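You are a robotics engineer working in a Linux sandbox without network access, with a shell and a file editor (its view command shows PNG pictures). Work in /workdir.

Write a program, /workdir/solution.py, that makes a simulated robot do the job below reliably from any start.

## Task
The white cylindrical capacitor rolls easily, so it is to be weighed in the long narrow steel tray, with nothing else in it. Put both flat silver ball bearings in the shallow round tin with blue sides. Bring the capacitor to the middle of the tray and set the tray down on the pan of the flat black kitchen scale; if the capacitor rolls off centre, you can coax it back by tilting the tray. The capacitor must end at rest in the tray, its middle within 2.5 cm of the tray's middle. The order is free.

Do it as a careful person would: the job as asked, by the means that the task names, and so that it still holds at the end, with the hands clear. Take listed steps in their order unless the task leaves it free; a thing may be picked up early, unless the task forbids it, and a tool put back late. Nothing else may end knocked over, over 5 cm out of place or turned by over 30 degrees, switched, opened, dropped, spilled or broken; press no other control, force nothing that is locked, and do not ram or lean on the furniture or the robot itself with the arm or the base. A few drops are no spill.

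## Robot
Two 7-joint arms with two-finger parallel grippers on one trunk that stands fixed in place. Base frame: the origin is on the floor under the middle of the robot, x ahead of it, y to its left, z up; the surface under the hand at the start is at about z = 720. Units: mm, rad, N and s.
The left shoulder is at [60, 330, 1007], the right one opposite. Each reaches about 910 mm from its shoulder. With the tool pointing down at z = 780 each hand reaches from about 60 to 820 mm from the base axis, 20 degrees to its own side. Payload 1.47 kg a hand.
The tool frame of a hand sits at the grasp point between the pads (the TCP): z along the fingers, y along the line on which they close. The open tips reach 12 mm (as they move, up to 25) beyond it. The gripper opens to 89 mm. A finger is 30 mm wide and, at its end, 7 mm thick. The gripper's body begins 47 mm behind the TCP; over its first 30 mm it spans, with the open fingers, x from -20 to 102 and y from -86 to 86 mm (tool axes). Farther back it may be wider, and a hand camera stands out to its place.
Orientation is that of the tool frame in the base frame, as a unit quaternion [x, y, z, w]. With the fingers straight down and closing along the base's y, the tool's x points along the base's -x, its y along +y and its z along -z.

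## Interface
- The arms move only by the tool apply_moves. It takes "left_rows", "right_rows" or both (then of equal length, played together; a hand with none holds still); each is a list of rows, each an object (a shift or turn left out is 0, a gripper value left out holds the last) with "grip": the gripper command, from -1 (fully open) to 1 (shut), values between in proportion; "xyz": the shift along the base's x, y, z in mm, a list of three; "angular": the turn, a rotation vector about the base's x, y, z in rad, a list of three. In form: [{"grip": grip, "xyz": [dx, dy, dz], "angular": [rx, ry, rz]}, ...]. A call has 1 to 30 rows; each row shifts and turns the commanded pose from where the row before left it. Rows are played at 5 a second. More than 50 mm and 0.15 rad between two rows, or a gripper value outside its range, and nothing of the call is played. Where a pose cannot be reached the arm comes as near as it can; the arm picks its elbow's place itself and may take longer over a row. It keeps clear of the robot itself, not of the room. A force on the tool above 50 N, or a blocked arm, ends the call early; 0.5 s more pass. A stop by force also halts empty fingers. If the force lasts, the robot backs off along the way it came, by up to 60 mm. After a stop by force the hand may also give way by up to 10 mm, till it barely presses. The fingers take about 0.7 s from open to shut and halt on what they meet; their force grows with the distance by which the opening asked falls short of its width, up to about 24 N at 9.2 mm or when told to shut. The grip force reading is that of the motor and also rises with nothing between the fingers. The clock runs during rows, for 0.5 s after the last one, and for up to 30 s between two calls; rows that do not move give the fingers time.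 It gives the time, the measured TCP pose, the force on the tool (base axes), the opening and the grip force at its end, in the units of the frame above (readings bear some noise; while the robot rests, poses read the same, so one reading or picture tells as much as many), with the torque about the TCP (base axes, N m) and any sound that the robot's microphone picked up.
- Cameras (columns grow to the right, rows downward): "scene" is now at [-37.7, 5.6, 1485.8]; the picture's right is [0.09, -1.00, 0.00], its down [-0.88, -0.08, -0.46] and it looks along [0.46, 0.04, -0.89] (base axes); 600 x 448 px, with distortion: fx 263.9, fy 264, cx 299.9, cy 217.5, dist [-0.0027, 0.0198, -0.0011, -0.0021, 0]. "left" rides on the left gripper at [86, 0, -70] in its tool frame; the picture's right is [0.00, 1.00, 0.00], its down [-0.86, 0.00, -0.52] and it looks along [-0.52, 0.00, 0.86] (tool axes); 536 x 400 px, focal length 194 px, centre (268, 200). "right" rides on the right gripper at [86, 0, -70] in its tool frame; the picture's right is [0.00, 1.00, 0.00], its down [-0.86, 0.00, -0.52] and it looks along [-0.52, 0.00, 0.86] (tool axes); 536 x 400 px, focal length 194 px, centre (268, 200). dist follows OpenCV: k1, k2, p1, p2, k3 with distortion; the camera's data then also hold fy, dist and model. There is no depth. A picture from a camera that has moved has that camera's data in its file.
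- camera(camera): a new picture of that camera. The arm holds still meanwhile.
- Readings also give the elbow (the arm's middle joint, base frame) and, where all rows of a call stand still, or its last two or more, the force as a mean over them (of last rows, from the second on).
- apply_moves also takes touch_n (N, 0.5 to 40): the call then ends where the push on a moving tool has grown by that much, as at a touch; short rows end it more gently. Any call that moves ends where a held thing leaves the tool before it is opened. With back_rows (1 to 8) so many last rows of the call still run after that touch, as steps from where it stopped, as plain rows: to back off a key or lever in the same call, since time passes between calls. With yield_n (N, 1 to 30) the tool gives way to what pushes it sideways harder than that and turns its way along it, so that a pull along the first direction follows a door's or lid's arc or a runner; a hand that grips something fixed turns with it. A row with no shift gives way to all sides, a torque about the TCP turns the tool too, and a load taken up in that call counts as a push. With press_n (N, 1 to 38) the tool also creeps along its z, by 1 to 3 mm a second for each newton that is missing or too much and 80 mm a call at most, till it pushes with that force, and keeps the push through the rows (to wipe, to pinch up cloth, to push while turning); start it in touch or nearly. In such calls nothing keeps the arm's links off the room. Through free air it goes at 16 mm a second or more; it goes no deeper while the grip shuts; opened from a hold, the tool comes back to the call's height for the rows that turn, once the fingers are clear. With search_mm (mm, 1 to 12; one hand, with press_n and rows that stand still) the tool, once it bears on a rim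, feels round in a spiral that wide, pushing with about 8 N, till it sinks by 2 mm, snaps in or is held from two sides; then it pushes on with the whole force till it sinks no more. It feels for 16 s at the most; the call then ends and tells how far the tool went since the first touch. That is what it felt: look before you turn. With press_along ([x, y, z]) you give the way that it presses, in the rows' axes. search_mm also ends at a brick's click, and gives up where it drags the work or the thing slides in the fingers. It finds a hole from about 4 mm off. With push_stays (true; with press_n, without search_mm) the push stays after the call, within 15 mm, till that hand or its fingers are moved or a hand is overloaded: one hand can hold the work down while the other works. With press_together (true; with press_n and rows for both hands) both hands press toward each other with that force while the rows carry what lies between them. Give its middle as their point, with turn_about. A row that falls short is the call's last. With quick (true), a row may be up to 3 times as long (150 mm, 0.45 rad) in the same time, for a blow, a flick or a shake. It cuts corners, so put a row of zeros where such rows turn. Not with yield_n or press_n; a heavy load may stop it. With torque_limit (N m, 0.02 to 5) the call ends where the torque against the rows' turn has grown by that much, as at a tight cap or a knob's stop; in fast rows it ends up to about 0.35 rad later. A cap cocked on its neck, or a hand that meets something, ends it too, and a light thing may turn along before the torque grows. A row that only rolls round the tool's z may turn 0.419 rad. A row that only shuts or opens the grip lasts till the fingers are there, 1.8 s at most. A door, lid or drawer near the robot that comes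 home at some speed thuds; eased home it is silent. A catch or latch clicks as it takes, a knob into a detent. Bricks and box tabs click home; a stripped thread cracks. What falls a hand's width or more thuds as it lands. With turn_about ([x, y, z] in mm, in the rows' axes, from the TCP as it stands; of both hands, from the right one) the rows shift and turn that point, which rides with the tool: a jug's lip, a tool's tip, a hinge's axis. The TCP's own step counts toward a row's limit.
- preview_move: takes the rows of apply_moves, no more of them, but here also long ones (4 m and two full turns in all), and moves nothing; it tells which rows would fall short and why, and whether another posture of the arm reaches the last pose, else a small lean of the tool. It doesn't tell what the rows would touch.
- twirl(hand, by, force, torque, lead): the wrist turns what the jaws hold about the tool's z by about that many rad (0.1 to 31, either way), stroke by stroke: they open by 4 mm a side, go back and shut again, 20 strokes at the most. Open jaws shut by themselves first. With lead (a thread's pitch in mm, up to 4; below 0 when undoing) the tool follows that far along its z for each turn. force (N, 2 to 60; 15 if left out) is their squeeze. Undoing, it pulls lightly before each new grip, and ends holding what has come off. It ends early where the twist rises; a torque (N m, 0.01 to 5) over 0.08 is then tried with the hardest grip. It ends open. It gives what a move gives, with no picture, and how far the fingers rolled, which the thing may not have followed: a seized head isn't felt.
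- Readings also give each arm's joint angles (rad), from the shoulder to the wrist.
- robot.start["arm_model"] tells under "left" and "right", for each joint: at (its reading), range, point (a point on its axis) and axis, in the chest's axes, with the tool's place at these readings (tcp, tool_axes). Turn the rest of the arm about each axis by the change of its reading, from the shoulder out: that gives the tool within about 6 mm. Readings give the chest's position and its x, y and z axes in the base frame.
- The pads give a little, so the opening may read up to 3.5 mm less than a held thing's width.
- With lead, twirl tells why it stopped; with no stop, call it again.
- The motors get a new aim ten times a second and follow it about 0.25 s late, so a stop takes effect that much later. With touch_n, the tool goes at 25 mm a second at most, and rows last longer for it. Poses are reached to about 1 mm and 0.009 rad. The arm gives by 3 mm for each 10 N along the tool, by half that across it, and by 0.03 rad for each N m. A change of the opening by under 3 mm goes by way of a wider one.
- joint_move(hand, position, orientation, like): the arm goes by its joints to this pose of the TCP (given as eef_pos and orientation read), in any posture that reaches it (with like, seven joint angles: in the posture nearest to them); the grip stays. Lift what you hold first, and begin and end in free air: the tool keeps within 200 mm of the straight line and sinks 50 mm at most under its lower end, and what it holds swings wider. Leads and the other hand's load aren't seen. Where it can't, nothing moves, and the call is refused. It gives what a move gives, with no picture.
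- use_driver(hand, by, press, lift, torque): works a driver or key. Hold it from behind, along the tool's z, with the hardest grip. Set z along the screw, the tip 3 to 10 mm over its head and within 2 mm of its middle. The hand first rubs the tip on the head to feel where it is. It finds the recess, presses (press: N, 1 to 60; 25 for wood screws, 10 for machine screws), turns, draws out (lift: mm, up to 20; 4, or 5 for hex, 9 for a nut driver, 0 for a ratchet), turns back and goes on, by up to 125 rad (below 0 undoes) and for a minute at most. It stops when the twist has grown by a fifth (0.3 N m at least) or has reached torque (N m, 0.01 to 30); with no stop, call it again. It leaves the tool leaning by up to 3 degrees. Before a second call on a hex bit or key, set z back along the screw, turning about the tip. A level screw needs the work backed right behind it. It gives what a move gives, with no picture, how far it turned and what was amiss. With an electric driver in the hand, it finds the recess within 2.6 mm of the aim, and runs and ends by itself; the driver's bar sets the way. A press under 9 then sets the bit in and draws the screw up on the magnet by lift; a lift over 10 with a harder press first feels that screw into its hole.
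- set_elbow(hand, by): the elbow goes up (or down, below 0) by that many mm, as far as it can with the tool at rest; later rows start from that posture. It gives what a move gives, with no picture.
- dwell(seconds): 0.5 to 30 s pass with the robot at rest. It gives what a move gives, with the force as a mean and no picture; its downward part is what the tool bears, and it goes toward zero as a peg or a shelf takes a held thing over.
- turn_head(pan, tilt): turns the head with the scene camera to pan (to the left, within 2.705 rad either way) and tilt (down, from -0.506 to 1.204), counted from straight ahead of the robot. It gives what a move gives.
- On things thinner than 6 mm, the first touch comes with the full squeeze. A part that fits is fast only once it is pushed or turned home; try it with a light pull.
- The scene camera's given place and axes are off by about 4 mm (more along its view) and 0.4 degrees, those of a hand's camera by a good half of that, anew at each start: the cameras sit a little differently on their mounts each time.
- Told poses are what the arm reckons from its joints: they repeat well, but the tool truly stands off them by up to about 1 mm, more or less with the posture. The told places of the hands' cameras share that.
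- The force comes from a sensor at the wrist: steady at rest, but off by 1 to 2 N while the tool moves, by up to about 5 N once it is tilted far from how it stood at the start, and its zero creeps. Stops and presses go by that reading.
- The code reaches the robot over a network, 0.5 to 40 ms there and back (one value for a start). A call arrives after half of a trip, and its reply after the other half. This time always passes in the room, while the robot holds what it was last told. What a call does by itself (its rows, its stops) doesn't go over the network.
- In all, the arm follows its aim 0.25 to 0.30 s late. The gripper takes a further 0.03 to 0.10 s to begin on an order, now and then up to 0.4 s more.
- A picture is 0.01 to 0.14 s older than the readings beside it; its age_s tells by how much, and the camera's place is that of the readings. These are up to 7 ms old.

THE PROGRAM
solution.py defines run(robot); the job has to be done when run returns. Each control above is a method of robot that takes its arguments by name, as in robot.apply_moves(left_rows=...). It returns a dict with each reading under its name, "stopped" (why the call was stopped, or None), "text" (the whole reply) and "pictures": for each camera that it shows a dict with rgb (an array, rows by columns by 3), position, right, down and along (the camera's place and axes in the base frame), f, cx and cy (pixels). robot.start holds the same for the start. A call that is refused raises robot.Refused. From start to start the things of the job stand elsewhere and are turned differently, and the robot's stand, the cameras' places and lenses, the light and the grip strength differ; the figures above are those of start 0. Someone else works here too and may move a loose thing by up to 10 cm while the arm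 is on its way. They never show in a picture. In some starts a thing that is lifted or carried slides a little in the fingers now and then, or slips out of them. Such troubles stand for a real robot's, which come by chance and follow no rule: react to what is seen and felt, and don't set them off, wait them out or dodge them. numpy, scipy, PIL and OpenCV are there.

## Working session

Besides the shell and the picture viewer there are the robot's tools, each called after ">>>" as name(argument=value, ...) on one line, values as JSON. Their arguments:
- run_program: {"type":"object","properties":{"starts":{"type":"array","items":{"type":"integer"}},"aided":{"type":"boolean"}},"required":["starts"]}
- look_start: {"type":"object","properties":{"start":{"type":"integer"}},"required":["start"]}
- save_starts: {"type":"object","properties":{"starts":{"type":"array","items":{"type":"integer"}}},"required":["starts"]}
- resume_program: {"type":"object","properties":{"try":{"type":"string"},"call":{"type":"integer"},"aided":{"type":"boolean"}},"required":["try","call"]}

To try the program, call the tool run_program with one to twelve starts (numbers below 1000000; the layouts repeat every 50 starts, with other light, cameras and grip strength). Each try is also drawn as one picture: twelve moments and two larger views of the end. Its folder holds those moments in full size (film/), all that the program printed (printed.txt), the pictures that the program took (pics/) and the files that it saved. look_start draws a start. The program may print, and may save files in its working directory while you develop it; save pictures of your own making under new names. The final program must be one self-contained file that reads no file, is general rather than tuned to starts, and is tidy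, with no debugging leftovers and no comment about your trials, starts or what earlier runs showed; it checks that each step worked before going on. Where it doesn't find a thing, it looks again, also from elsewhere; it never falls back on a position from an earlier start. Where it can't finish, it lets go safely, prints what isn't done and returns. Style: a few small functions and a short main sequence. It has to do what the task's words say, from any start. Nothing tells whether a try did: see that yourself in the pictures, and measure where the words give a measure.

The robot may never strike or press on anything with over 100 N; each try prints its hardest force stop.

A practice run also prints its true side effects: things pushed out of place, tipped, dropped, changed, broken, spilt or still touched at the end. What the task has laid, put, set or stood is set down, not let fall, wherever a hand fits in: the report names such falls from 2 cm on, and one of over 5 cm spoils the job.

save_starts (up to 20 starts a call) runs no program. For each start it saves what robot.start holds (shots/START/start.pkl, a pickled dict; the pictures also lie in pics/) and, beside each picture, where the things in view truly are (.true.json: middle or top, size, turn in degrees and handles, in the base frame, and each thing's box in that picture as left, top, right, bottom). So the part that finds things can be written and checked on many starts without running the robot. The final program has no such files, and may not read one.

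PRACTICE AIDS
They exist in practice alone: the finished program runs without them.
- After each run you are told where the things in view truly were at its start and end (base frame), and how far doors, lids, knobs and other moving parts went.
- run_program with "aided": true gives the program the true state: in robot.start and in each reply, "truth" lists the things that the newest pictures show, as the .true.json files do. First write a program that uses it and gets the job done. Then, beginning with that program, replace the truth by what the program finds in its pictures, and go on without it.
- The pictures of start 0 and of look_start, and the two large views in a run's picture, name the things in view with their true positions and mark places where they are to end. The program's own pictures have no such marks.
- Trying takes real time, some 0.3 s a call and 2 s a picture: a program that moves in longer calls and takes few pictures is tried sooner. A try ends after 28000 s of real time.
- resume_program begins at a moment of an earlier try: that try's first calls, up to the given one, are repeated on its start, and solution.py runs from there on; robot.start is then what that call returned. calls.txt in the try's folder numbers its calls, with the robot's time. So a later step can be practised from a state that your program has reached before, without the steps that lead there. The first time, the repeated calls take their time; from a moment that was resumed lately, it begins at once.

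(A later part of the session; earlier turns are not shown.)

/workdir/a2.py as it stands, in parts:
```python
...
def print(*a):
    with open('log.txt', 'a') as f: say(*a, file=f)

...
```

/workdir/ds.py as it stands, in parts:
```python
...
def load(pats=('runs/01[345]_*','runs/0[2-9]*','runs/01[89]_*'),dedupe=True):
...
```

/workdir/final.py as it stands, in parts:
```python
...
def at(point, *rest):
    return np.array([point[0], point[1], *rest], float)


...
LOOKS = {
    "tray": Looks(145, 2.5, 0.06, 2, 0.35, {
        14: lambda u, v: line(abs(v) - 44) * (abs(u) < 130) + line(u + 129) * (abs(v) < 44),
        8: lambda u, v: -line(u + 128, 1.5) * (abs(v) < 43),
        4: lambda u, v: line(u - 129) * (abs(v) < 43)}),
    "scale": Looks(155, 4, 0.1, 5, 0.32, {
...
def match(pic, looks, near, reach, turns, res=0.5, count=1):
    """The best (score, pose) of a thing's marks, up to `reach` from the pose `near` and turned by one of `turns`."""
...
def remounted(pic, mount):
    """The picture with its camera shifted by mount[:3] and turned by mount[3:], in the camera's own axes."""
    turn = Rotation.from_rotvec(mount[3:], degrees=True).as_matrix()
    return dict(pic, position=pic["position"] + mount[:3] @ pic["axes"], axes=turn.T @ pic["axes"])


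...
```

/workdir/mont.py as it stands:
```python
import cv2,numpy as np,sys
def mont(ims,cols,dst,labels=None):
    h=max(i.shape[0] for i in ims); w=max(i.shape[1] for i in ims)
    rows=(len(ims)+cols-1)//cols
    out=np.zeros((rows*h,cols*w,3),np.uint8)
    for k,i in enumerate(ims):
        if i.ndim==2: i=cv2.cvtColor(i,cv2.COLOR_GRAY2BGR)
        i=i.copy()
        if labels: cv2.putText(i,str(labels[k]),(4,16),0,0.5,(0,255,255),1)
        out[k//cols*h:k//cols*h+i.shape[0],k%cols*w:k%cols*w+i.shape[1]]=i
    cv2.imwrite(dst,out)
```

```bash
cd /workdir && sed -i 's/lambda r, plan, pose, w: /lambda r, plan, pose, *w: /' dbg.py && cat final.py dbg.py > solution.py && grep -h -B3 -A9 TROUBLE runs/024_start110/log.txt | head -16 | cut -c1-140; grep -h -B3 -A3 "TROUBLE bear" runs/024_start115/log.txt | cut -c1-140; python3 - <<'E'
import pickle
from mont import *
import final as F, numpy as np
L=[]
for s,t in((110,(448,155)),(115,(524,121))):
    S=pickle.load(open(f'runs/024_start{s}/shots.pkl','rb'))
    for i,x in enumerate(S):
        if x['tag']=='confirm tin':
            p=F.remounted(dict(x,axes=np.array([x['right'],x['down'],x['along']])),x['mount'])
            print(s,i,x['cam'],x['angles'].round(),[(round(a,2),b[:2]) for a,b in F.match(p,F.LOOKS['tin'],F.at(t,720,0),25,[0],1.0,2)])
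            L.append((x,f'{s} {i}'))
mont([x['rgb'][:350,:536,::-1] for x,_ in L],3,'v/a.png',[l for _,l in L])
E
```

```text
    search bearing #25+1 [658.5,15.5,720,80]
    confirm bearing #26 [657,15.5,720,0]
  seize right [6,3,3] [30,0,0] cost 0 dz -2.5 w 34.8 f 27.4 q [0.5, 1.1, 0.1]
  TROUBLE bearings_in_tin Trouble('the tin is no longer where it was')
let_go t=175
  release right [437.4,204.5,720.1] w 34.8 fz -0.1
bearings_in_tin t=182
    search tin #28+1 [448,152.5,720,0]
    search tray #29+1 [672,93.5,720,80]
    search bearing #30+5 [438.5,211.5,720,0]
    confirm bearing #35 [437,214,720,0]
  seize right [2,7,3] [75,0,0] cost 1 dz -4.1 w 34.3 f 27.7 q [0.8, 1.0, 0.2]
    confirm tin #36 UNSEEN
--
    search tray #40+1 [672,94,720,80]
    search capacitor #41+1 [677.9,192.9,720,80]
    search bearing #18+1 [800.5,86.5,720,100.5]
    confirm bearing #19 [802,84,720,0]
  seize left [5,-3,8] [-30,18,0] cost 19 dz -1.6 w 34.6 f 28.5 q [0.2, 1.2, 0.1]
  TROUBLE bearings_in_tin Trouble('the tin is no longer where it was')
let_go t=111
  release left [493.2,75.3,724.4] w 34.6 fz 0.1
bearings_in_tin t=119
110 21 left [56.  0.  0.] [(0.37, array([450., 155.])), (0.06, array([465., 172.]))]
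110 27 right [-79.  -0.   0.] [(0.2, array([447., 152.])), (0.08, array([458., 170.]))]
110 36 right [-79.  -0.   0.] [(0.21, array([447., 152.])), (0.08, array([466., 173.]))]
115 20 left [56. 18. -0.] [(0.22, array([527., 119.])), (0.05, array([501., 114.]))]
115 25 left [56. 27. -0.] [(0.24, array([527., 119.])), (0.05, array([537.,  97.]))]
115 35 left [-124.    0.   -0.] [(0.19, array([525., 117.])), (0.06, array([546., 146.]))]
```

View /workdir/v/a.png

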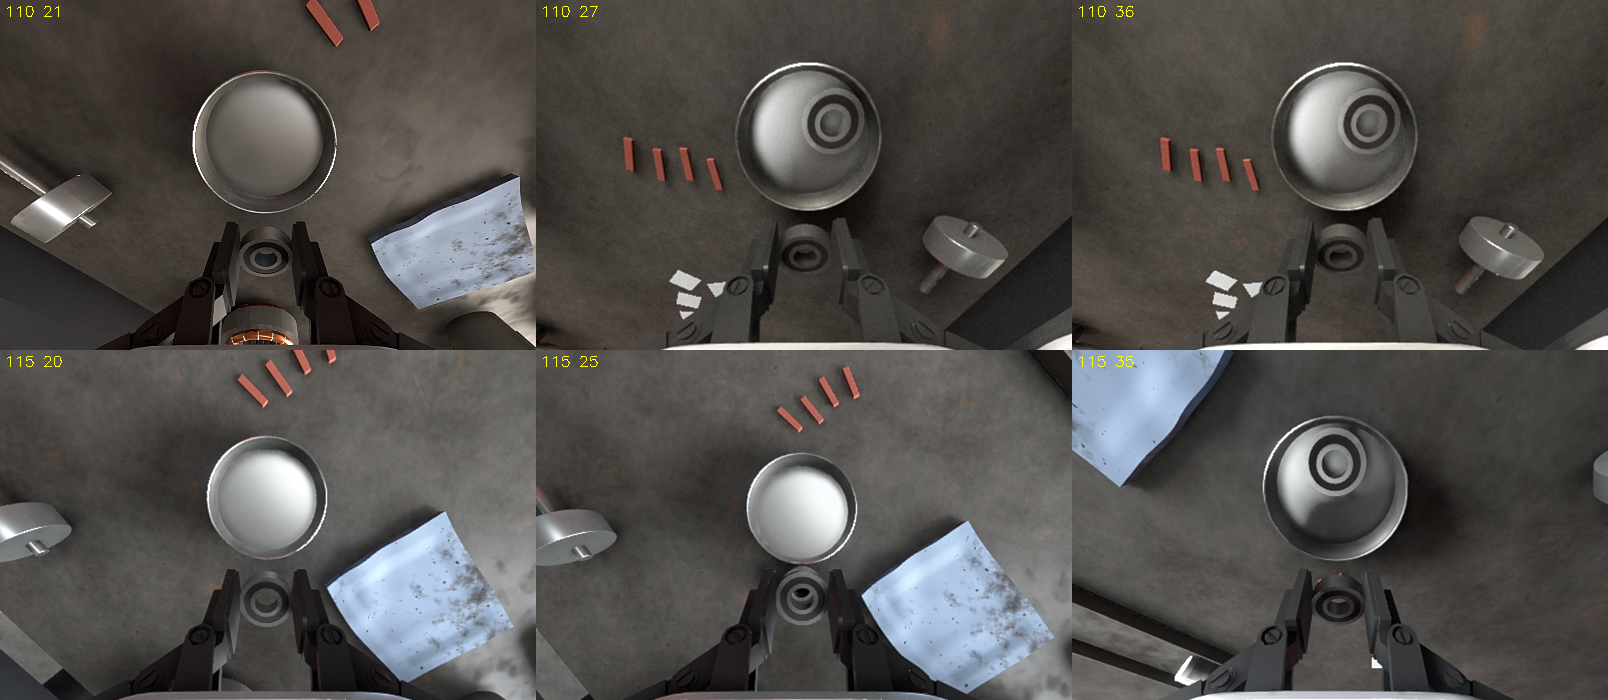

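```bash
cd /workdir && cat final.py
```

```text
"""Put both ball bearings in the tin, and stand the tray on the scale with the capacitor in its middle.

Lengths are in mm, angles in degrees. A thing's pose is [x, y, height of its support, yaw]. A hand is placed by
its fingertips and by (heading, lean, roll): its camera lies toward the heading and its fingers lean that way.
"""
from collections import namedtuple
from contextlib import suppress
from itertools import product

import cv2
import numpy as np
from scipy.optimize import least_squares
from scipy.spatial.transform import Rotation

TABLE, PAN, CLEAR = 720.0, 738.0, 815.0  # heights: table top, scale pan, free air
TIP, HOVER = 25.0, 75.0                  # from the TCP to the fingertips; from a grasp back to its last look
UP, LIFT = np.array([0, 0, 1.0]), np.array([0, 0, 1.0, 0])
FINGERS_DOWN = Rotation.from_euler("x", np.pi)
ELBOW_UP = [0, 0.5, 0, 1.5, 0, 1.0, 0]   # joint angles, rad
SCAN = [(740, 50), (700, -220), (520, 120), (720, 230), (480, -120), (480, 330), (680, -420)]


class Trouble(Exception):
    """A step went wrong; the hands let go and it is tried afresh."""


# ---------------------------------------------------------------- geometry

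def way(angle):
    return np.array([np.cos(np.radians(angle)), np.sin(np.radians(angle)), 0.0])


def bearing_to(a, b):
    return np.degrees(np.arctan2(b[1] - a[1], b[0] - a[0]))


def nearest(angle, to, period=360):
    return to + (angle - to + period / 2) % period - period / 2


def gap(a, b):
    return np.hypot(a[0] - b[0], a[1] - b[1])


def at(point, *rest):
    return np.array([point[0], point[1], *rest], float)


def local(points, pose):
    """Coordinates along and across a thing."""
    return (points[..., :2] - pose[:2]) @ way(pose[3])[:2], (points[..., :2] - pose[:2]) @ way(pose[3] + 90)[:2]


def outside(u, v, a, b, r=0):
    """Signed distance from a rectangle with half sides a, b and corner radius r."""
    du, dv = abs(u) - a + r, abs(v) - b + r
    return np.hypot(np.maximum(du, 0), np.maximum(dv, 0)) + np.minimum(np.maximum(du, dv), 0) - r


def attitude(angles):
    heading, lean, roll = angles
    return Rotation.from_euler("ZXY", [heading, roll, -lean], degrees=True) * FINGERS_DOWN


# ---------------------------------------------------------------- seeing

def line(distance, width=1.0):
    return np.exp(-(distance / width) ** 2 / 2)


def patch(*box):
    return np.clip(0.5 - outside(*box), 0, 1)


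# How a thing looks from above: bright and dark marks by height over its support; u runs along it, v across.
# The tray has a tall wall at its -u end and only a low lip at the other; the scale's origin is its pan's middle.
Looks = namedtuple("Looks", "radius grain contrast yaw_step least_score marks")
LOOKS = {
    "tray": Looks(145, 2.5, 0.06, 2, 0.35, {
        14: lambda u, v: line(abs(v) - 44) * (abs(u) < 130) + line(u + 129) * (abs(v) < 44),
        8: lambda u, v: -line(u + 128, 1.5) * (abs(v) < 43),
        4: lambda u, v: line(u - 129) * (abs(v) < 43)}),
    "scale": Looks(155, 4, 0.1, 5, 0.32, {
        18: lambda u, v: (patch(u - 104, v, 12.5, 31) + patch(u + 72, v, 3, 22) + patch(u - 106, v - 55, 7, 7, 7)
                          - 0.3 * patch(u - 18, v, 109, 85, 18))}),
    "tin": Looks(47, 2.5, 0.06, 0, 0.38, {22: lambda u, v: line(np.hypot(u, v) - 40.2)}),
    "bearing": Looks(22, 2.5, 0.08, 0, 0.42, {
        13: lambda u, v: line(np.hypot(u, v) - 16, 1.3) + line(np.hypot(u, v) - 9, 1.3)}),
    "capacitor": Looks(45, 4, 0.1, 4, 0.42, {14.5: lambda u, v: patch(u, v, 27, 12.5, 3)}),
}
OUTLINES = {"tray": (129, 44), "scale": (127, 85), "tin": (40, 40, 40), "bearing": (17, 17, 17), "capacitor": (30, 12)}


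def top_view(pic, centre, half, res=1.0):
    """The level square round `centre` as from straight above, and which of its pixels are in sight."""
    rows, cols = np.indices(pic["rgb"].shape[:2])
    aside, finger = abs(cols - pic["cx"]), 0.8 * pic["opening"]
    gripper = (rows > 338) | (rows > 212) & (aside > finger - 8) & (aside < finger + 0.65 * (rows - 182))
    lens = np.array([[pic["f"], 0, pic["cx"]], [0, pic["f"], pic["cy"]], [0, 0, 1]])
    plane = np.c_[[res, 0, 0], [0, res, 0], centre - [half * res, half * res, 0] - pic["position"]]
    warp, size = lens @ pic["axes"] @ plane, (2 * half + 1, 2 * half + 1)
    rgb = cv2.warpPerspective(np.float32(pic["rgb"]), warp, size, borderMode=cv2.BORDER_REPLICATE,
                              flags=cv2.WARP_INVERSE_MAP | cv2.INTER_LINEAR)
    return rgb, cv2.warpPerspective(np.uint8(~gripper), warp, size, flags=cv2.WARP_INVERSE_MAP) > 0


def relief(image, grain):
    image = np.float32(image)
    return cv2.GaussianBlur(image, (0, 0), 0.6) - cv2.GaussianBlur(image, (0, 0), grain)


def match(pic, looks, near, reach, turns, res=0.5, count=1):
    """The best (score, pose) of a thing's marks, up to `reach` from the pose `near` and turned by one of `turns`."""
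    half, steps = int(looks.radius / res), int(reach / res)
    grid = np.dstack(np.meshgrid(*[np.arange(-half, half + 1) * res] * 2))
    scores, weights = np.zeros((len(turns), 2 * steps + 1, 2 * steps + 1), np.float32), np.zeros(len(turns))
    for height, marks in looks.marks.items():
        rgb, seen = top_view(pic, at(near, near[2] + height), half + steps, res)
        image = seen * np.tanh(relief(np.log(rgb.mean(2) + 15), looks.grain / res) / looks.contrast)
        for i, turn in enumerate(turns):
            pattern = relief(marks(*local(grid, at((0, 0), 0, near[3] + turn))), looks.grain / res)
            scores[i] += cv2.matchTemplate(image, pattern, cv2.TM_CCORR)
            weights[i] += abs(pattern).sum()
    scores /= weights[:, None, None]
    best, found = scores.max(0), []
    for _ in range(count):
        _, score, _, (col, row) = cv2.minMaxLoc(best)
        found.append((score, near + [res * (col - steps), res * (row - steps), 0, turns[scores[:, row, col].argmax()]]))
        cv2.circle(best, (col, row), int(20 / res), -1, -1)
    return found


def white_rods(pic, near, reach):
    """Poses of the white blobs that have the capacitor's size at several levels of brightness."""
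    half = int(reach + 45)
    rgb, seen = top_view(pic, at(near, near[2] + 14.5), half)
    white, rods = np.where(seen, cv2.medianBlur(rgb.min(2), 5), 255), []
    for level in np.geomspace(60, 245, 24):
        blobs = cv2.morphologyEx(np.uint8(white > level), cv2.MORPH_OPEN, np.ones((7, 7), np.uint8))
        for outline in cv2.findContours(blobs, cv2.RETR_EXTERNAL, cv2.CHAIN_APPROX_SIMPLE)[0]:
            middle, (a, b), yaw = cv2.minAreaRect(outline)
            if 45 < max(a, b) < 75 and 12 < min(a, b) < 36 and cv2.contourArea(outline) > 0.72 * a * b:
                rods.append(at(near[:2] + middle - half, near[2], yaw + 90 * (b > a)))
    groups = [[other for other in rods if gap(other, rod) < 10] for rod in rods]
    return np.unique([group[1] for group in groups if len(group) > 2], axis=0)


def has_blue_side(pic, pose):
    rgb, seen = top_view(pic, at(pose, TABLE + 11), 48)
    blue = (rgb[..., 2] - rgb[..., 0]) / (rgb[..., 2] + rgb[..., 0] + 20)
    wall = abs(np.hypot(*np.mgrid[-48:49, -48:49]) - 41) < 7
    return np.sum(seen & wall & (blue > np.median(blue) + 0.15)) > 80


def find(pic, name, near, reach, swing=20, supports=None, ease=1.0):
    """Poses of the things of that name round the pose `near`, the most certain first."""
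    looks, found = LOOKS[name], []
    turns = np.arange(-swing, swing + 1, looks.yaw_step) if looks.yaw_step else [0]
    fine = np.linspace(-0.75, 0.75, 7) * looks.yaw_step if looks.yaw_step else [0]
    res, count = (1.5, 1) if looks.yaw_step else (1.0, 4)
    for start in [at(near, support, near[3]) for support in supports or [near[2]]]:
        if name == "capacitor":
            found += [match(pic, looks, rough, 5, fine)[0] for rough in white_rods(pic, start, reach)]
        else:
            found += [match(pic, looks, rough, 3, fine)[0] for _, rough in match(pic, looks, start, reach, turns, res, count)]
    return [pose for score, pose in sorted(found, key=lambda f: -f[0]) if score > ease * looks.least_score]


def remounted(pic, mount):
    """The picture with its camera shifted by mount[:3] and turned by mount[3:], in the camera's own axes."""
    turn = Rotation.from_rotvec(mount[3:], degrees=True).as_matrix()
    return dict(pic, position=pic["position"] + mount[:3] @ pic["axes"], axes=turn.T @ pic["axes"])


# ---------------------------------------------------------------- moving

class Hand:
    def __init__(self, robot, side, sign):
        self.robot, self.side, self.reply, self.mount = robot, side, robot.start, np.zeros(6)
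        self.shoulder, self.rest = np.array([60, 330 * sign, 1007.0]), np.array([590, 400 * sign, 960.0])
        self.missed = []
        self.tip, self.angles = self.measured(-180 * sign)

    def read(self, name):
        return self.reply[f"{self.side}_{name}"]

    def measured(self, about):
        turn = Rotation.from_quat(self.read("orientation"))
        heading, roll, pitch = (turn * FINGERS_DOWN).as_euler("ZXY", degrees=True)
        return self.read("eef_pos") + turn.apply([0, 0, TIP]), np.array([nearest(heading, about), -pitch, roll])

    def holds(self):
        return self.read("opening") > 1 and self.read("finger_force") > 8

    def outward(self, point):
        return bearing_to(self.shoulder, point)

    def reaches(self, tip, angles):
        axis = attitude(angles).apply(UP)
        wrist = tip - (247 + TIP) * axis - self.shoulder
        along = wrist @ axis
        return (np.hypot(np.sqrt(wrist @ wrist - along ** 2) - 76, along) < 635
                and abs(angles[0] - self.outward(tip)) < 140)

    def rows(self, path):
        poses = [(tip - attitude(a).apply([0, 0, TIP]), attitude(a)) for tip, a in [(self.tip, self.angles)] + path]
        return [{"xyz": (q - p).tolist(), "angular": (after * before.inv()).as_rotvec().tolist()}
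                for (p, before), (q, after) in zip(poses, poses[1:])]

    def settle(self, reply, tip, angles):
        """Takes in where the hand got to, so that the next rows make up for what it fell short."""
        self.reply = reply
        got_tip, got_angles = self.measured((self.angles[0] + angles[0]) / 2)
        share = 1 if reply["stopped"] or np.linalg.norm(got_tip - tip) > 3 else 0.4
        self.tip, self.angles = tip + share * (got_tip - tip), angles + share * (got_angles - angles)

    def move(self, tip, angles=None, step=30, touch=None):
        angles = self.angles if angles is None else np.array(angles, float)
        count = int(max(np.linalg.norm(tip - self.tip) / step, abs(angles - self.angles).sum() / 6.5)) + 2
        path = zip(np.linspace(self.tip, tip, count), np.linspace(self.angles, angles, count))
        return play({self: list(path)[1:]}, touch)

    def rise(self):
        if self.tip[2] < CLEAR - 5:
            self.move(at(self.tip, CLEAR), step=15)

    def park(self):
        """Goes aside, by the joints for most of the way so that the elbow comes back on top."""
        if np.linalg.norm(self.tip - self.rest) > 10:
            self.rise()
            self.move(at(0.7 * self.tip + 0.3 * self.rest, max(self.tip[2], CLEAR + 90)))
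            try:
                self.settle(self.robot.joint_move(hand=self.side, position=(self.rest + TIP * UP).tolist(), like=ELBOW_UP,
                                                  orientation=FINGERS_DOWN.as_quat().tolist()), self.rest, np.zeros(3))
            except self.robot.Refused:
                self.move(self.rest, (0, 0, 0))

    def travel(self, tip, angles):
        """Close to the trunk the shoulder swings round and would end at its stop, so such a posture is undone first."""
        _, raised, twisted, *_ = self.read("joint angles")
        if (raised < 0.1 or abs(twisted) > 0.9) and gap(tip, self.tip) > 100:
            self.park()
        self.rise()
        self.move(tip, angles)

    def look(self):
        pic = self.robot.camera(camera=self.side)["pictures"][self.side]
        axes = np.array([pic["right"], pic["down"], pic["along"]])
        return remounted(dict(pic, axes=axes, opening=self.read("opening")), self.mount)

    def view(self, spot, height, heading):
        """A picture from as nearly above the spot as the arm reaches."""
        angles, tip = (heading, 25, 0), at(spot, TABLE + height) - (55 + 0.15 * height) * way(heading)
        for _ in range(20):
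            if not self.reaches(tip, angles):
                tip -= 15 * way(self.outward(tip))
        self.travel(tip, angles)
        return self.look()


def play(paths, touch=None):
    """Leads each hand along its list of (tip, angles); tells whether a touch of `touch` N ended that."""
    robot, options = next(iter(paths)).robot, {"touch_n": touch} if touch else {}
    for first in range(0, max(map(len, paths.values())), 30):
        part = {hand: path[first:first + 30] for hand, path in paths.items()}
        reply = robot.apply_moves(**{f"{hand.side}_rows": hand.rows(path) for hand, path in part.items()}, **options)
        for hand, path in part.items():
            hand.settle(reply, *path[-1])
        if reply["stopped"] and "as much as was asked" in reply["stopped"]:
            return True
        if reply["stopped"]:
            raise Trouble(reply["stopped"])
    return False


def grip(hands, opening):
    row = {"grip": float(np.clip(1 - opening / 44.4, -1, 1))}
    reply = next(iter(hands)).robot.apply_moves(**{f"{hand.side}_rows": [row] for hand in hands})
    for hand in hands:
        hand.reply = reply


# ---------------------------------------------------------------- keeping track of the things

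class Bench:
    def __init__(self, robot):
        self.robot, self.known, self.doubted, self.nudges = robot, {}, None, 0
        self.hands = self.left, self.right = Hand(robot, "left", 1), Hand(robot, "right", -1)

    def make_way(self, *working):
        for hand in self.hands:
            if hand not in working:
                hand.park()

    def view(self, spot, height, heading=None):
        hand = self.left if spot[1] > -110 else self.right
        self.make_way(hand)
        outward = hand.outward(spot)
        self.picture = hand.view(spot, height, outward if heading is None else nearest(heading, outward, 180))
        return self.picture

    def search(self, name, near=None, fits=lambda pose: True):
        """Looks from above the pose `near`, then again from elsewhere, then all over the table."""
        supports = (TABLE, (TABLE + PAN) / 2, PAN) if name == "tray" else None
        yaw, swing = self.known.get(name, np.zeros(4))[3], 180 if name == "scale" else 90
        for height, turn in () if near is None else ((140, 90), (190, 50)):
            pic = self.view(near, height, near[3] + turn if name in ("tray", "capacitor") else None)
            if found := list(filter(fits, find(pic, name, near, 140, supports=supports))):
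                return found
        pictures, found = [], []
< truncated lines 312-346 >
...0, 85))]
    sightings = [(i, pic, at(pose, TABLE + 13) - pic["position"]) for pic in pictures
                 for i, mark in enumerate(marks) for pose in find(pic, "bearing", mark, 14)[:1]]

    def misfit(x):
        errors = [x[:3] / 4, x[3:6] / 0.5, x[6:] / 30]
        for i, pic, ray in sightings:
            true = remounted(pic, x[:6])
            ray = pic["axes"] @ ray @ true["axes"]
            spot = true["position"] + ray * (TABLE + 13 - true["position"][2]) / ray[2]
            errors.append(spot[:2] - marks[i][:2] - x[6 + 2 * i:8 + 2 * i])
        return np.concatenate(errors)

    hand.mount = hand.mount + least_squares(misfit, np.zeros(6 + 2 * len(marks)), loss="soft_l1").x[:6]
    return pictures


# ---------------------------------------------------------------- grasping

# A grasp in the thing's own frame. A plan is a dict that gives each hand that takes part its grasp.
Grasp = namedtuple("Grasp", "cost tip angles")


def place(grasp, pose):
    tip = pose[:3] + Rotation.from_euler("z", pose[3], degrees=True).apply(grasp.tip)
    return tip, grasp.angles + [pose[3], 0, 0]


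def backed_off(tip, angles, by=HOVER):
    return tip - by * attitude(angles).apply(UP), angles


def fingertips(x, y, angles, edge, opening):
    """Where the tips go so that their lowest corner is on the thing's floor, up to `edge` short of (x, y)."""
    heading, lean, roll = angles
    corner = at((x, y), 3 + (opening / 2 + 7) * abs(way(roll)[1])) - min(edge, 15 - 0.3 * lean) * way(heading)
    return corner + attitude(angles).apply([15, 0, 0])


def crowding(tip, heading, opening, obstacles):
    """By how much the open fingers lack room, staying on the tip's side of each obstacle's outline."""
    outline = [(x, 3.5) for x in range(-15, 16, 5)] + [(-8, 10), (8, 10)]
    points = np.array([tip] + [tip + x * way(heading) + side * (opening / 2 + y) * way(heading + 90)
                               for x, y in outline for side in (1, -1)])
    rooms = [outside(*local(points, pose), *OUTLINES[name]) for name, pose in obstacles]
    return sum(max(0, 6 - min(np.sign(room[0]) * room[1:])) for room in rooms)


def best_grasp(hand, spots, poses, opening, obstacles, rolls=(0,), edge=15):
    """The least awkward grasp at one of the spots (x, y, heading, cost) that is in reach at all the poses."""
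    options = []
    for (x, y, heading, cost), roll in product(spots, rolls):
        heading = nearest(heading, hand.outward(poses[0]) - poses[0][3])
        for lean in range(0, 34, 3):
            angles = np.array([heading, lean, roll], float)
            grasp = Grasp(cost, fingertips(x, y, angles, edge, opening), angles)
            ends = [place(grasp, pose) for pose in poses]
            if all(hand.reaches(*end) and hand.reaches(*backed_off(*end)) for end in ends):
                tip, facing = ends[0][0], ends[0][1][0]
                cost += lean + 2 * abs(roll) + abs(facing - hand.outward(tip)) / 20
                cost += 20 * sum(gap(tip, old) < 15 and abs(facing - was[0]) < 20 for old, was in hand.missed)
                options.append(grasp._replace(cost=cost + 10 * crowding(tip, facing, opening, obstacles)))
                break
    return min(options, key=lambda grasp: grasp.cost, default=None)


def best_plan(plans):
    feasible = [plan for plan in plans if all(plan.values())]
    return min(feasible, key=lambda plan: sum(grasp.cost for grasp in plan.values()), default=None)


def approach(bench, plan, name, pose, opening):
    bench.make_way(*plan)
    grip(plan, opening)
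    for hand, grasp in plan.items():
        hand.travel(*backed_off(*place(grasp, pose)))
    seen = bench.confirm(plan, name, pose)
    return pose if name == "tray" else at(seen, *pose[2:])


def seize(plan, pose, width, clearance=1):
    """Feels down to the thing's floor, shuts the fingers, and checks what they hold by its width."""
    for hand, grasp in plan.items():
        tip, angles = place(grasp, pose)
        hand.move(at(tip, min(hand.tip[2], tip[2] + 35)), angles, step=15)
        hand.move(tip - (pose[2] - TABLE + 12) * UP, angles, step=3, touch=3.5)
        hand.move(hand.tip + clearance * UP)
    grip(plan, 0)
    if not all(hand.holds() and abs(hand.read("opening") - width) < 4 for hand in plan):
        for hand, grasp in plan.items():
            hand.missed.append(place(grasp, pose))
        raise Trouble(f"the fingers shut on {[hand.read('opening') for hand in plan]} mm, not on {width}")


def shift(plan, start, end, step=10, touch=None):
    """Carries the held thing between two poses: smoothly, or slowly until it touches."""
    lags = {hand: np.array([hand.tip, hand.angles]) - place(grasp, start) for hand, grasp in plan.items()}
    turn = abs(end[3] - start[3]) + max(abs(lag[1]).sum() for lag in lags.values())
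    shares = np.linspace(0, 1, int(max(np.linalg.norm((end - start)[:3]) / step, turn / min(step / 2, 5))) + 4)[1:]
    shares = shares if touch else (1 - np.cos(np.pi * shares)) / 2
    paths = {hand: [tuple(place(plan[hand], start + s * (end - start)) + (1 - s) * lag) for s in shares]
             for hand, lag in lags.items()}
    play(paths, touch)
    if not all(hand.holds() for hand in plan):
        raise Trouble("the fingers lost their hold")
    return end


def release(hands):
    grip(hands, max(hand.read("opening") for hand in hands) + 5.5)
    play({hand: [backed_off(hand.tip, hand.angles, by) for by in (2, 6, 12, 20, 30, 42, 55)] for hand in hands})


def set_down(plan, above, force):
    shift(plan, above, at(above, TABLE - 4, above[3]), step=2, touch=force)
    release(plan)


def let_go(bench):
    """Lowers whatever is still held until it rests, and gets the hands clear."""
    holding = [hand for hand in bench.hands if hand.holds()]
    for hand in holding:
        with suppress(Trouble):
            hand.move(at(hand.tip, TABLE), step=2, touch=4)
    for hand in holding:
        with suppress(Trouble):
            release([hand])


# ---------------------------------------------------------------- the job

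def staging(bench):
    """A pose of the tray beside the scale, clear of the tin, in which both hands reach it well."""
    tray, scale, tin = (bench.known[name] for name in ("tray", "scale", "tin"))
    poses = [at(scale[:2] + (x, 290), TABLE, nearest(scale[3] + 90, tray[3], 180)) for x in range(-20, 90, 10)]
    return next((pose for pose in poses if outside(*local(tin, pose), *OUTLINES["tray"]) > 60), poses[-1])


def slide_tray(bench, contents):
    tray, goal = bench.locate("tray"), staging(bench)
    spots = [(x, y, heading, abs(x) / 5 + gap(tray[:3] + y * way(tray[3] + 90), (0, 0)) / 10)
             for x in (-50, 0, 50) for y in (44, -44) for heading in (0, 180)]
    plan = best_plan({hand: best_grasp(hand, spots, [tray, goal], 20, contents + bench.obstacles("tin"),
                                       range(-9, 10, 3))} for hand in bench.hands)
    if not plan:
        raise Trouble("the tray is out of reach")
    seize(plan, approach(bench, plan, "tray", tray, 20), 2.5)
    bench.known["tray"] = shift(plan, tray, goal, step=7)
    release(plan)


def nudge(bench, hand, toward, height):
    """Pushes a bearing against the tin's wall with the shut fingers, as two lie flat only wall to wall."""
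    tin, direction = bench.known["tin"], way(toward)
    bench.nudges += 1
    bench.make_way(hand)
    grip([hand], 0)
    hand.travel(at(tin, 775) - 18 * direction, (nearest(toward + 90, hand.outward(tin), 180), 0, 0))
    if not hand.move(at(tin, height) - 18 * direction, step=4, touch=3):
        hand.move(at(tin, height) - 2.5 * direction, step=2)
        hand.move(at(tin, height + 2) - 9 * direction, step=3)
    hand.move(at(hand.tip, 775), step=8)


def lay_in_tin(bench, plan, above, inside):
    """Sets the held bearing down off the tin's middle, across from the one that is `inside` already."""
    (hand, grasp), tin = *plan.items(), bench.known["tin"]
    outward = hand.outward(tin)
    across = nearest(bearing_to(tin, inside[0]), outward) if inside else outward + 80
    yaw = np.clip(across, outward - 130, outward + 130) - grasp.angles[0]
    before = shift(plan, above, at(tin[:3] - 60 * way(yaw + grasp.angles[0]), above[2], yaw), step=14)
    tin = bench.known["tin"] = bench.confirm(plan, "tin", tin)
    upright = np.minimum(grasp.angles, [np.inf, 9, 0])
    plan = {hand: Grasp(0, fingertips(0, 0, upright, 8, 47), upright)}
    set_down(plan, shift(plan, before, at(tin[:3] - 11 * way(across), above[2], yaw), step=8), 2.5)
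    if inside:
        nudge(bench, hand, across + 180, TABLE + 17.5)


def bearings_in_tin(bench):
    tin = bench.locate("tin")
    inside, flat = ([pose for pose in find(bench.picture, "bearing", tin + 3 * LIFT, 24, ease=ease) if gap(pose, tin) < 26]
                    for ease in (0.7, 1.2))
    if len(inside) > 1:
        return len(flat) > 1 or bench.nudges > 3 or nudge(bench, bench.left, bearing_to(inside[0], tin), TABLE + 17.5)
    if inside and gap(inside[0], tin) < 16 and bench.nudges < 3:
        return nudge(bench, bench.left, bearing_to(tin, inside[0]), TABLE + 8.5)
    tray = bench.locate("tray")
    loose = bench.search("bearing", tray, lambda pose: gap(pose, tin) > 26)
    others = [("bearing", pose) for pose in loose]
    others += [("capacitor", pose) for pose in find(bench.picture, "capacitor", tray, 130)[:1]]
    bearing = at(loose[0], loose[0][2], 0)
    spots = [(0, 0, heading, 0) for heading in range(0, 360, 15)]
    plan = best_plan({hand: best_grasp(hand, spots, [bearing], 47, others[1:] + bench.obstacles("tray", "tin", "scale"), edge=8)}
                     for hand in bench.hands if hand.reaches(at(tin, TABLE + 50), (hand.outward(tin), 0, 0)))
    if not plan:
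        return slide_tray(bench, others)
    bearing = approach(bench, plan, "bearing", bearing, 47)
    seize(plan, bearing, 34.5)
    lay_in_tin(bench, plan, shift(plan, bearing, bearing + 31 * LIFT, step=6), inside)


def plan_capacitor(bench, rod, goal, tray):
    """A grasp by its sides or, where a wall is in the way, by its ends: (plan, opening, width, clearance)."""
    walls = tray + at(60 * way(tray[3]), 0, 0) * (0 < local(rod, tray)[0] < 129)  # fingers pass over the low lip
    options = []
    for heading, cost, *fingers in (0, 0, 40, 25, 1), (90, 15, 72, 52, 9):
        spots = [(*(by * way(heading))[:2], heading + flip, cost + abs(by)) for by in (-8, 0, 8) for flip in (0, 180)]
        for hand in bench.hands:
            obstacles = [("tray", walls)] + bench.obstacles("tin")
            if grasp := best_grasp(hand, spots, [rod, goal], fingers[0], obstacles, range(-12, 13, 3)):
                options.append((grasp.cost, ({hand: grasp}, *fingers)))
    return min(options, key=lambda option: option[0], default=(0, None))[1]


def capacitor_in_middle(bench, within=12):
    tray, scale = bench.locate("tray"), bench.known["scale"]

    def off_display(pose):
        return outside(*local(pose - at(104 * way(scale[3]), 0, 0), scale), 15, 30) > 0

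    rod = bench.known["capacitor"] = bench.search("capacitor", tray, off_display)[0]
    if gap(rod, tray) < within:
        bench.robot.dwell(seconds=2)
        return gap(rod, bench.search("capacitor", tray, off_display)[0]) < 3
    in_tray = outside(*local(rod, tray), *OUTLINES["tray"]) < 0
    rod[2] = tray[2] if in_tray else TABLE
    for goal in [tray] + [staging(bench)] * int(tray[2] > TABLE):
        goal = at(goal, goal[2], nearest(goal[3], rod[3], 180))
        if choice := plan_capacitor(bench, rod, goal, tray):
            break
    else:
        return slide_tray(bench, bench.obstacles("capacitor"))
    plan, opening, width, clearance = choice
    rod = approach(bench, plan, "capacitor", rod, opening)
    seize(plan, rod, width, clearance)
    height = tray[2] + 6 if in_tray and gap(goal, tray) < 1 else tray[2] + 24
    above = shift(plan, rod, at(rod, height, rod[3]), step=4)
    set_down(plan, shift(plan, above, at(goal, height, goal[3]), step=8), 2)


def plan_carry(bench, tray, goal):
    """One hand pinches the tall end wall, the other a long wall near the open end, so that the tray stays level."""
    at_end, at_side = bench.hands[::-1] if way(tray[3])[1] > 0 else bench.hands
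    ends = [(-129, y, heading, abs(y) / 2) for y in (-15, 0, 15) for heading in (90, -90)]
    sides = [(x, y, heading, (110 - x) / 5) for x in (70, 90, 110) for y in (44, -44) for heading in (0, 180)]
    obstacles = bench.obstacles("tin", "capacitor") + bench.obstacles("scale") * int(tray[2] == TABLE)
    return {hand: best_grasp(hand, spots, [tray, goal], 20, obstacles, (-3, 0, 3))
            for hand, spots in ((at_side, sides), (at_end, ends))}


def tray_on_scale(bench):
    scale, tray = bench.locate("scale"), bench.locate("tray")
    if gap(tray, scale) < 15:
        return True
    if not capacitor_in_middle(bench, within=45):
        return False
    tray, options = bench.known["tray"], []
    for skew in (0, 10, 20):
        goal = at(scale, PAN, nearest(scale[3] + 90, tray[3], 180) + skew)
        if plan := best_plan([plan_carry(bench, tray, goal)]):
            options.append((max(grasp.cost for grasp in plan.values()) + skew / 2, goal, plan))
    cost, goal, plan = min(options, key=lambda option: option[0], default=(np.inf, None, None))
    if not plan or cost > 30 and tray[2] == TABLE and gap(tray, staging(bench)) > 15:
        return slide_tray(bench, bench.obstacles("capacitor"))
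    seize(plan, approach(bench, plan, "tray", tray, 20), 2.5)
    height = (tray[2] + PAN) / 2 + 19
    above = shift(plan, tray, at(tray, height, tray[3]), step=3.5)
    above = shift(plan, above, at(goal, height, goal[3]), step=9)
    bench.known["tray"] = goal
    set_down(plan, above, 5)


def survey(bench):
    """Calibrates both hand cameras, finds the large things, and tells the tray's tall end from its open end."""
    bench.make_way()
    marks = bench.search("bearing")[:2]
    for hand in bench.right, bench.left:
        bench.make_way(hand)
        pictures = calibrate(hand, marks)
    tray = bench.locate("tray")
    bench.known["tray"] = max(tray, tray + [0, 0, 0, 180], key=lambda pose: sum(
        match(pic, LOOKS["tray"], pose, 12, [-1, 0, 1])[0][0] for pic in pictures + [bench.picture]))
    bench.locate("tin")
    bench.locate("scale")
    return True


def run(robot):
    """Each step looks first: it returns True if its goal holds, else it acts once and is called again."""
    bench = Bench(robot)
    steps = [survey] + [bearings_in_tin, tray_on_scale, capacitor_in_middle] * 2
    for _ in range(24):
        try:
            if steps[0](bench):
                steps.pop(0)
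        except (Trouble, robot.Refused) as trouble:
            print(f"{steps[0].__name__}: {trouble}")
            let_go(bench)
        if not steps:
            break
    with suppress(Trouble):
        bench.make_way()
    print("Not done or not checked: " + ", ".join(dict.fromkeys(step.__name__ for step in steps)) if steps else "Done.")
```

```bash
cd /workdir && cat dbg.py && cat rep.py && cat sh.py && ls && ls runs 2>/dev/null | tail
```

```text
# ======== practice only
import pickle, time, traceback
SHOTS, LAST = [], {}
def log(*a):
    with open("log.txt", "a") as f: print(*a, file=f)
def fmt(p): return "[" + ",".join(f"{x:.1f}".rstrip("0").rstrip(".") for x in p) + "]"
NAMES = {"shallow liner tin": "tin", "new fan capacitor": "capacitor", "steel iron tray": "tray", "kitchen scale pan": "scale", "ball bearing": "bearing"}
TRUE, SHOWN, TAG = {}, {}, ["start"]
def _look(self):
    rep = self.robot.camera(camera=self.side); pic = rep["pictures"][self.side]
    SHOTS.append(dict(pic, tag=TAG[-1], cam=self.side, truth=rep.get("truth"), opening=self.read("opening"), mount=self.mount, tip=self.tip, angles=self.angles))
    new = {}
    for t in rep.get("truth") or []:
        n = NAMES.get(t["name"])
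        if n and ("centre" in t or n == "scale"): new.setdefault(n, []).append(np.array(t.get("centre", t.get("top")) + [t["yaw"] if n in ("tray", "capacitor") else 0, t.get("tilt", 0) if n != "capacitor" else 0]))
    ch = {k: v for k, v in new.items() if k not in SHOWN or len(v) == len(SHOWN[k]) and np.abs(np.array(v) - np.array(SHOWN[k])).max() > 2.5}
    if ch: log("      true", len(SHOTS) - 1, {k: " ".join(map(fmt, v)) for k, v in ch.items()})
    SHOWN.update(ch); TRUE.update(new)
    axes = np.array([pic["right"], pic["down"], pic["along"]])
    return remounted(dict(pic, axes=axes, opening=self.read("opening")), self.mount)
Hand.look = _look
def err(name, pose):
    return f" err {min(gap(t, pose) for t in TRUE[name]):.1f}" if name in TRUE else ""
_search = Bench.search
def search(self, name, near=None, fits=lambda p: True):
    TAG.append("search " + name); n = len(SHOTS); r = _search(self, name, near, fits)
    log("    search", name, f"#{n}+{len(SHOTS) - n}", fmt(r[0]) + err(name, r[0])); return r
Bench.search = search
_confirm = Bench.confirm
def confirm(self, hand, name, pose):
    TAG.append("confirm " + name); r = _confirm(self, hand, name, pose)
    log("    confirm", name, f"#{len(SHOTS) - 1}", "UNSEEN" if r is pose else fmt(r) + err(name, r)); return r
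Bench.confirm = confirm
_settle = Hand.settle
def settle(self, reply, tip, angles):
    _settle(self, reply, tip, angles)
    if not reply["stopped"] and np.linalg.norm(self.tip - tip) > 2.5: log("    SHORT", self.side, fmt(tip), fmt(angles), fmt(self.tip - tip), np.round(self.read("joint angles"), 1).tolist(), [l[-90:] for l in reply["text"].split("\n") if "out of reach" in l])
Hand.settle = settle
def traced(name, before=None, after=None):
    f = globals()[name]
    def g(*a, **k):
        TAG.append(name)
        if before: log(before(*a, **k))
        try: r = f(*a, **k)
        except Exception as e:
            if name[0] != "_" and not getattr(e, "told", 0): log("  TROUBLE", name, repr(e)[:110]); e.told = 1
            raise
        if after: log(after(r, *a, **k))
        return r
    g.__name__ = name; globals()[name] = g
for n in ("survey", "bearings_in_tin", "tray_on_scale", "capacitor_in_middle", "slide_tray", "let_go"):
    traced(n, lambda b, *a, n=n, **k: f"{n} t={max(h.reply['time_s'] for h in b.hands):.0f}")
traced("nudge", lambda b, h, t, z: f"  nudge {h.side} {t:.0f} {z}")
traced("calibrate", None, lambda r, h, m: f"  mount {h.side} {np.round(h.mount, 2)}")
traced("seize", None, lambda r, plan, pose, *w: "  seize " + "; ".join(f"{h.side} {fmt(g.tip.round())} {fmt(h.angles.round())} cost {g.cost:.0f} dz {h.tip[2] - place(g, pose)[0][2]:.1f} w {h.read('opening')} f {h.read('finger_force')} q {np.round(h.read('joint angles')[:3], 1).tolist()}" for h, g in plan.items()))
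traced("release", lambda hs: "  release " + "; ".join(f"{h.side} {fmt(h.tip)} w {h.read('opening')} fz {h.read('wrist_force')[2]}" for h in hs))
_run = run
def run(robot):
    t = time.process_time()
    try: _run(robot)
    finally:
        pickle.dump(SHOTS, open("shots.pkl", "wb")); log("cpu", round(time.process_time() - t), "pictures", len(SHOTS))
import sys,glob,re
for d in sorted(glob.glob(f'runs/{sys.argv[1]}_*'),key=lambda x:int(x.split('start')[1])):
    L=open(d+'/log.txt').read().split('\n'); print('==',d[5:],L[-2], 'nudges',sum('  nudge' in l for l in L),'slides',sum(l.startswith('slide') for l in L),'capgrasps',sum('confirm capacitor' in l for l in L))
    seen=set()
    for i,l in enumerate(L):
        m=re.search(r'err ([\d.]+)',l); k=re.search(r'#\d+\+(\d+)',l)
        if 'TROUBLE' in l or 'SHORT' in l or 'UNSEEN' in l or m and float(m[1])>(8 if 'scale' in l else 5.4) or k and int(k[1])>1 and i>14:
            key=re.sub(r'[-\d.]+','',l)[:40]
            if key not in seen or 'TROUBLE' in l and len(seen)<8: print(' ',i,l.strip()[:200]); seen.add(key); seen.add(i)
import pickle,sys,glob,cv2
from mont import *
d=sorted(glob.glob('runs/*'))[-1] if len(sys.argv)<2 or sys.argv[1]=='-' else sys.argv[1]
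S=pickle.load(open(d+'/shots.pkl','rb'))
if len(sys.argv)>2: S=eval('S['+sys.argv[2]+']') if ':' in sys.argv[2] else [S[int(i)] for i in sys.argv[2].split(',')]
mont([s['rgb'][:350,:536,::-1] for s in S],3,'v/a.png',[s['tag'] for s in S])
a1.py
a1lib.py
a2.py
base.py
cal.pkl
crop.py
data.py
dbg.py
ds.py
e1.py
e10.py
e2.py
e3.py
e4.py
e5.py
e6.py
e7.py
e8.py
e9.py
ev.py
ev2.py
ev3.py
ev4.py
ev5.py
ev6.py
final.py
final_v2.py
kin.py
mont.py
p1.py
pics
rep.py
runs
sh.py
shots
solution.py
start0
t.py
truth.py
v
022_start66
023_start66
024_start107
024_start109
024_start110
024_start111
024_start114
024_start115
024_start117
024_start118
```

```bash
cd /workdir && sed -n 296,352p final.py; cat runs/024_start110/log.txt | head -60
```

```text
        hand = self.left if spot[1] > -110 else self.right
        self.make_way(hand)
        outward = hand.outward(spot)
        self.picture = hand.view(spot, height, outward if heading is None else nearest(heading, outward, 180))
        return self.picture

    def search(self, name, near=None, fits=lambda pose: True):
        """Looks from above the pose `near`, then again from elsewhere, then all over the table."""
        supports = (TABLE, (TABLE + PAN) / 2, PAN) if name == "tray" else None
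        yaw, swing = self.known.get(name, np.zeros(4))[3], 180 if name == "scale" else 90
        for height, turn in () if near is None else ((140, 90), (190, 50)):
            pic = self.view(near, height, near[3] + turn if name in ("tray", "capacitor") else None)
            if found := list(filter(fits, find(pic, name, near, 140, supports=supports))):
                return found
        pictures, found = [], []
        for spot in SCAN:
            pictures.append(self.view(spot, 240))
            found += filter(fits, find(self.picture, name, at(spot, TABLE, yaw), 260, swing, supports and supports[::2]))
            if sure := [pose for pose in found if name != "tin" or any(has_blue_side(pic, pose) for pic in pictures)]:
                return sure
        raise Trouble(f"the {name} is nowhere to be seen")

    def locate(self, name):
        """The thing's pose, from a picture that was taken above it."""
        for _ in range(4):
            before = self.known.get(name)
            pose = self.known[name] = self.search(name, before)[0]
            if before is not None and gap(pose, before) < 25:
                return pose
        raise Trouble(f"the {name} is not seen twice in one place")

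    def confirm(self, hands, name, pose):
        """Checks from close by that the thing still lies there, unless a fresh search has just led back to it."""
        seen = [other for hand in hands for other in find(hand.look(), name, pose, 25, 6, ease=0.7) if gap(other, pose) < 7]
        if seen:
            return seen[0]
        doubted, self.doubted = self.doubted, pose
        if doubted is None or gap(doubted, pose) > 4:
            raise Trouble(f"the {name} is no longer where it was")
        return pose

    def obstacles(self, *names):
        return [(name, self.known[name]) for name in names if name in self.known]


def calibrate(hand, marks):
    """Finds how the camera really sits, by making the bearings keep their places from view to view."""
    middle = np.mean(marks, axis=0)
    pictures = [hand.view(middle, height, hand.outward(middle) + turn)
                for height, turn in ((110, -85), (230, 0), (110, 0), (110, 85))]
    sightings = [(i, pic, at(pose, TABLE + 13) - pic["position"]) for pic in pictures
                 for i, mark in enumerate(marks) for pose in find(pic, "bearing", mark, 14)[:1]]

    def misfit(x):
        errors = [x[:3] / 4, x[3:6] / 0.5, x[6:] / 30]
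        for i, pic, ray in sightings:
            true = remounted(pic, x[:6])
survey t=0
    search bearing #0+1 [667.5,76,720,0]
  mount right [-0.44  1.07  0.45  0.11  0.14 -0.03]
  mount left [ 1.43 -2.72 -0.97 -0.21  0.14  0.04]
    search tray #9+1 [672.5,93.5,720,80]
    search tray #10+1 [672,94,720,80]
    search tin #11+3 [449.5,155,720,0]
    search tin #14+1 [449,155.5,720,0]
    search scale #15+1 [703,-212.5,720,-2.5]
    search scale #16+1 [700.5,-224.5,720,2.5]
bearings_in_tin t=82
    search tin #17+1 [449,155,720,0]
    search tray #18+1 [672,94,720,80]
    search bearing #19+1 [668.5,74,720,80]
    confirm bearing #20 [669,73.5,720,0]
  seize left [6,-4,3] [-30,0,0] cost 0 dz -1.1 w 34.8 f 27.7 q [0.4, 1.0, 0.1]
    confirm tin #21 [449.5,155.5,720,0]
  release left [446.8,151.5,724.2] w 34.8 fz -0.2
bearings_in_tin t=125
    search tin #22+1 [449,154.5,720,0]
  nudge left -126 728.5
bearings_in_tin t=141
    search tin #23+1 [447.5,152.5,720,0]
    search tray #24+1 [672,93.5,720,80]
    search bearing #25+1 [658.5,15.5,720,80]
    confirm bearing #26 [657,15.5,720,0]
  seize right [6,3,3] [30,0,0] cost 0 dz -2.5 w 34.8 f 27.4 q [0.5, 1.1, 0.1]
  TROUBLE bearings_in_tin Trouble('the tin is no longer where it was')
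let_go t=175
  release right [437.4,204.5,720.1] w 34.8 fz -0.1
bearings_in_tin t=182
    search tin #28+1 [448,152.5,720,0]
    search tray #29+1 [672,93.5,720,80]
    search bearing #30+5 [438.5,211.5,720,0]
    confirm bearing #35 [437,214,720,0]
  seize right [2,7,3] [75,0,0] cost 1 dz -4.1 w 34.3 f 27.7 q [0.8, 1.0, 0.2]
    confirm tin #36 UNSEEN
  release right [456.3,154.8,739.7] w 34.3 fz 0.5
  nudge right 55 737.5
bearings_in_tin t=259
    search tin #37+1 [451,153.5,720,0]
tray_on_scale t=267
    search scale #38+1 [700.5,-226.5,720,3.8]
    search tray #39+1 [672,94,720,80]
capacitor_in_middle t=279
    search tray #40+1 [672,94,720,80]
    search capacitor #41+1 [677.9,192.9,720,80]
    confirm capacitor #42 [679.7,194.7,720,80]
  TROUBLE capacitor_in_middle TypeError('<lambda>() takes 4 positional arguments but 5 were given')
cpu 19 pictures 43
```

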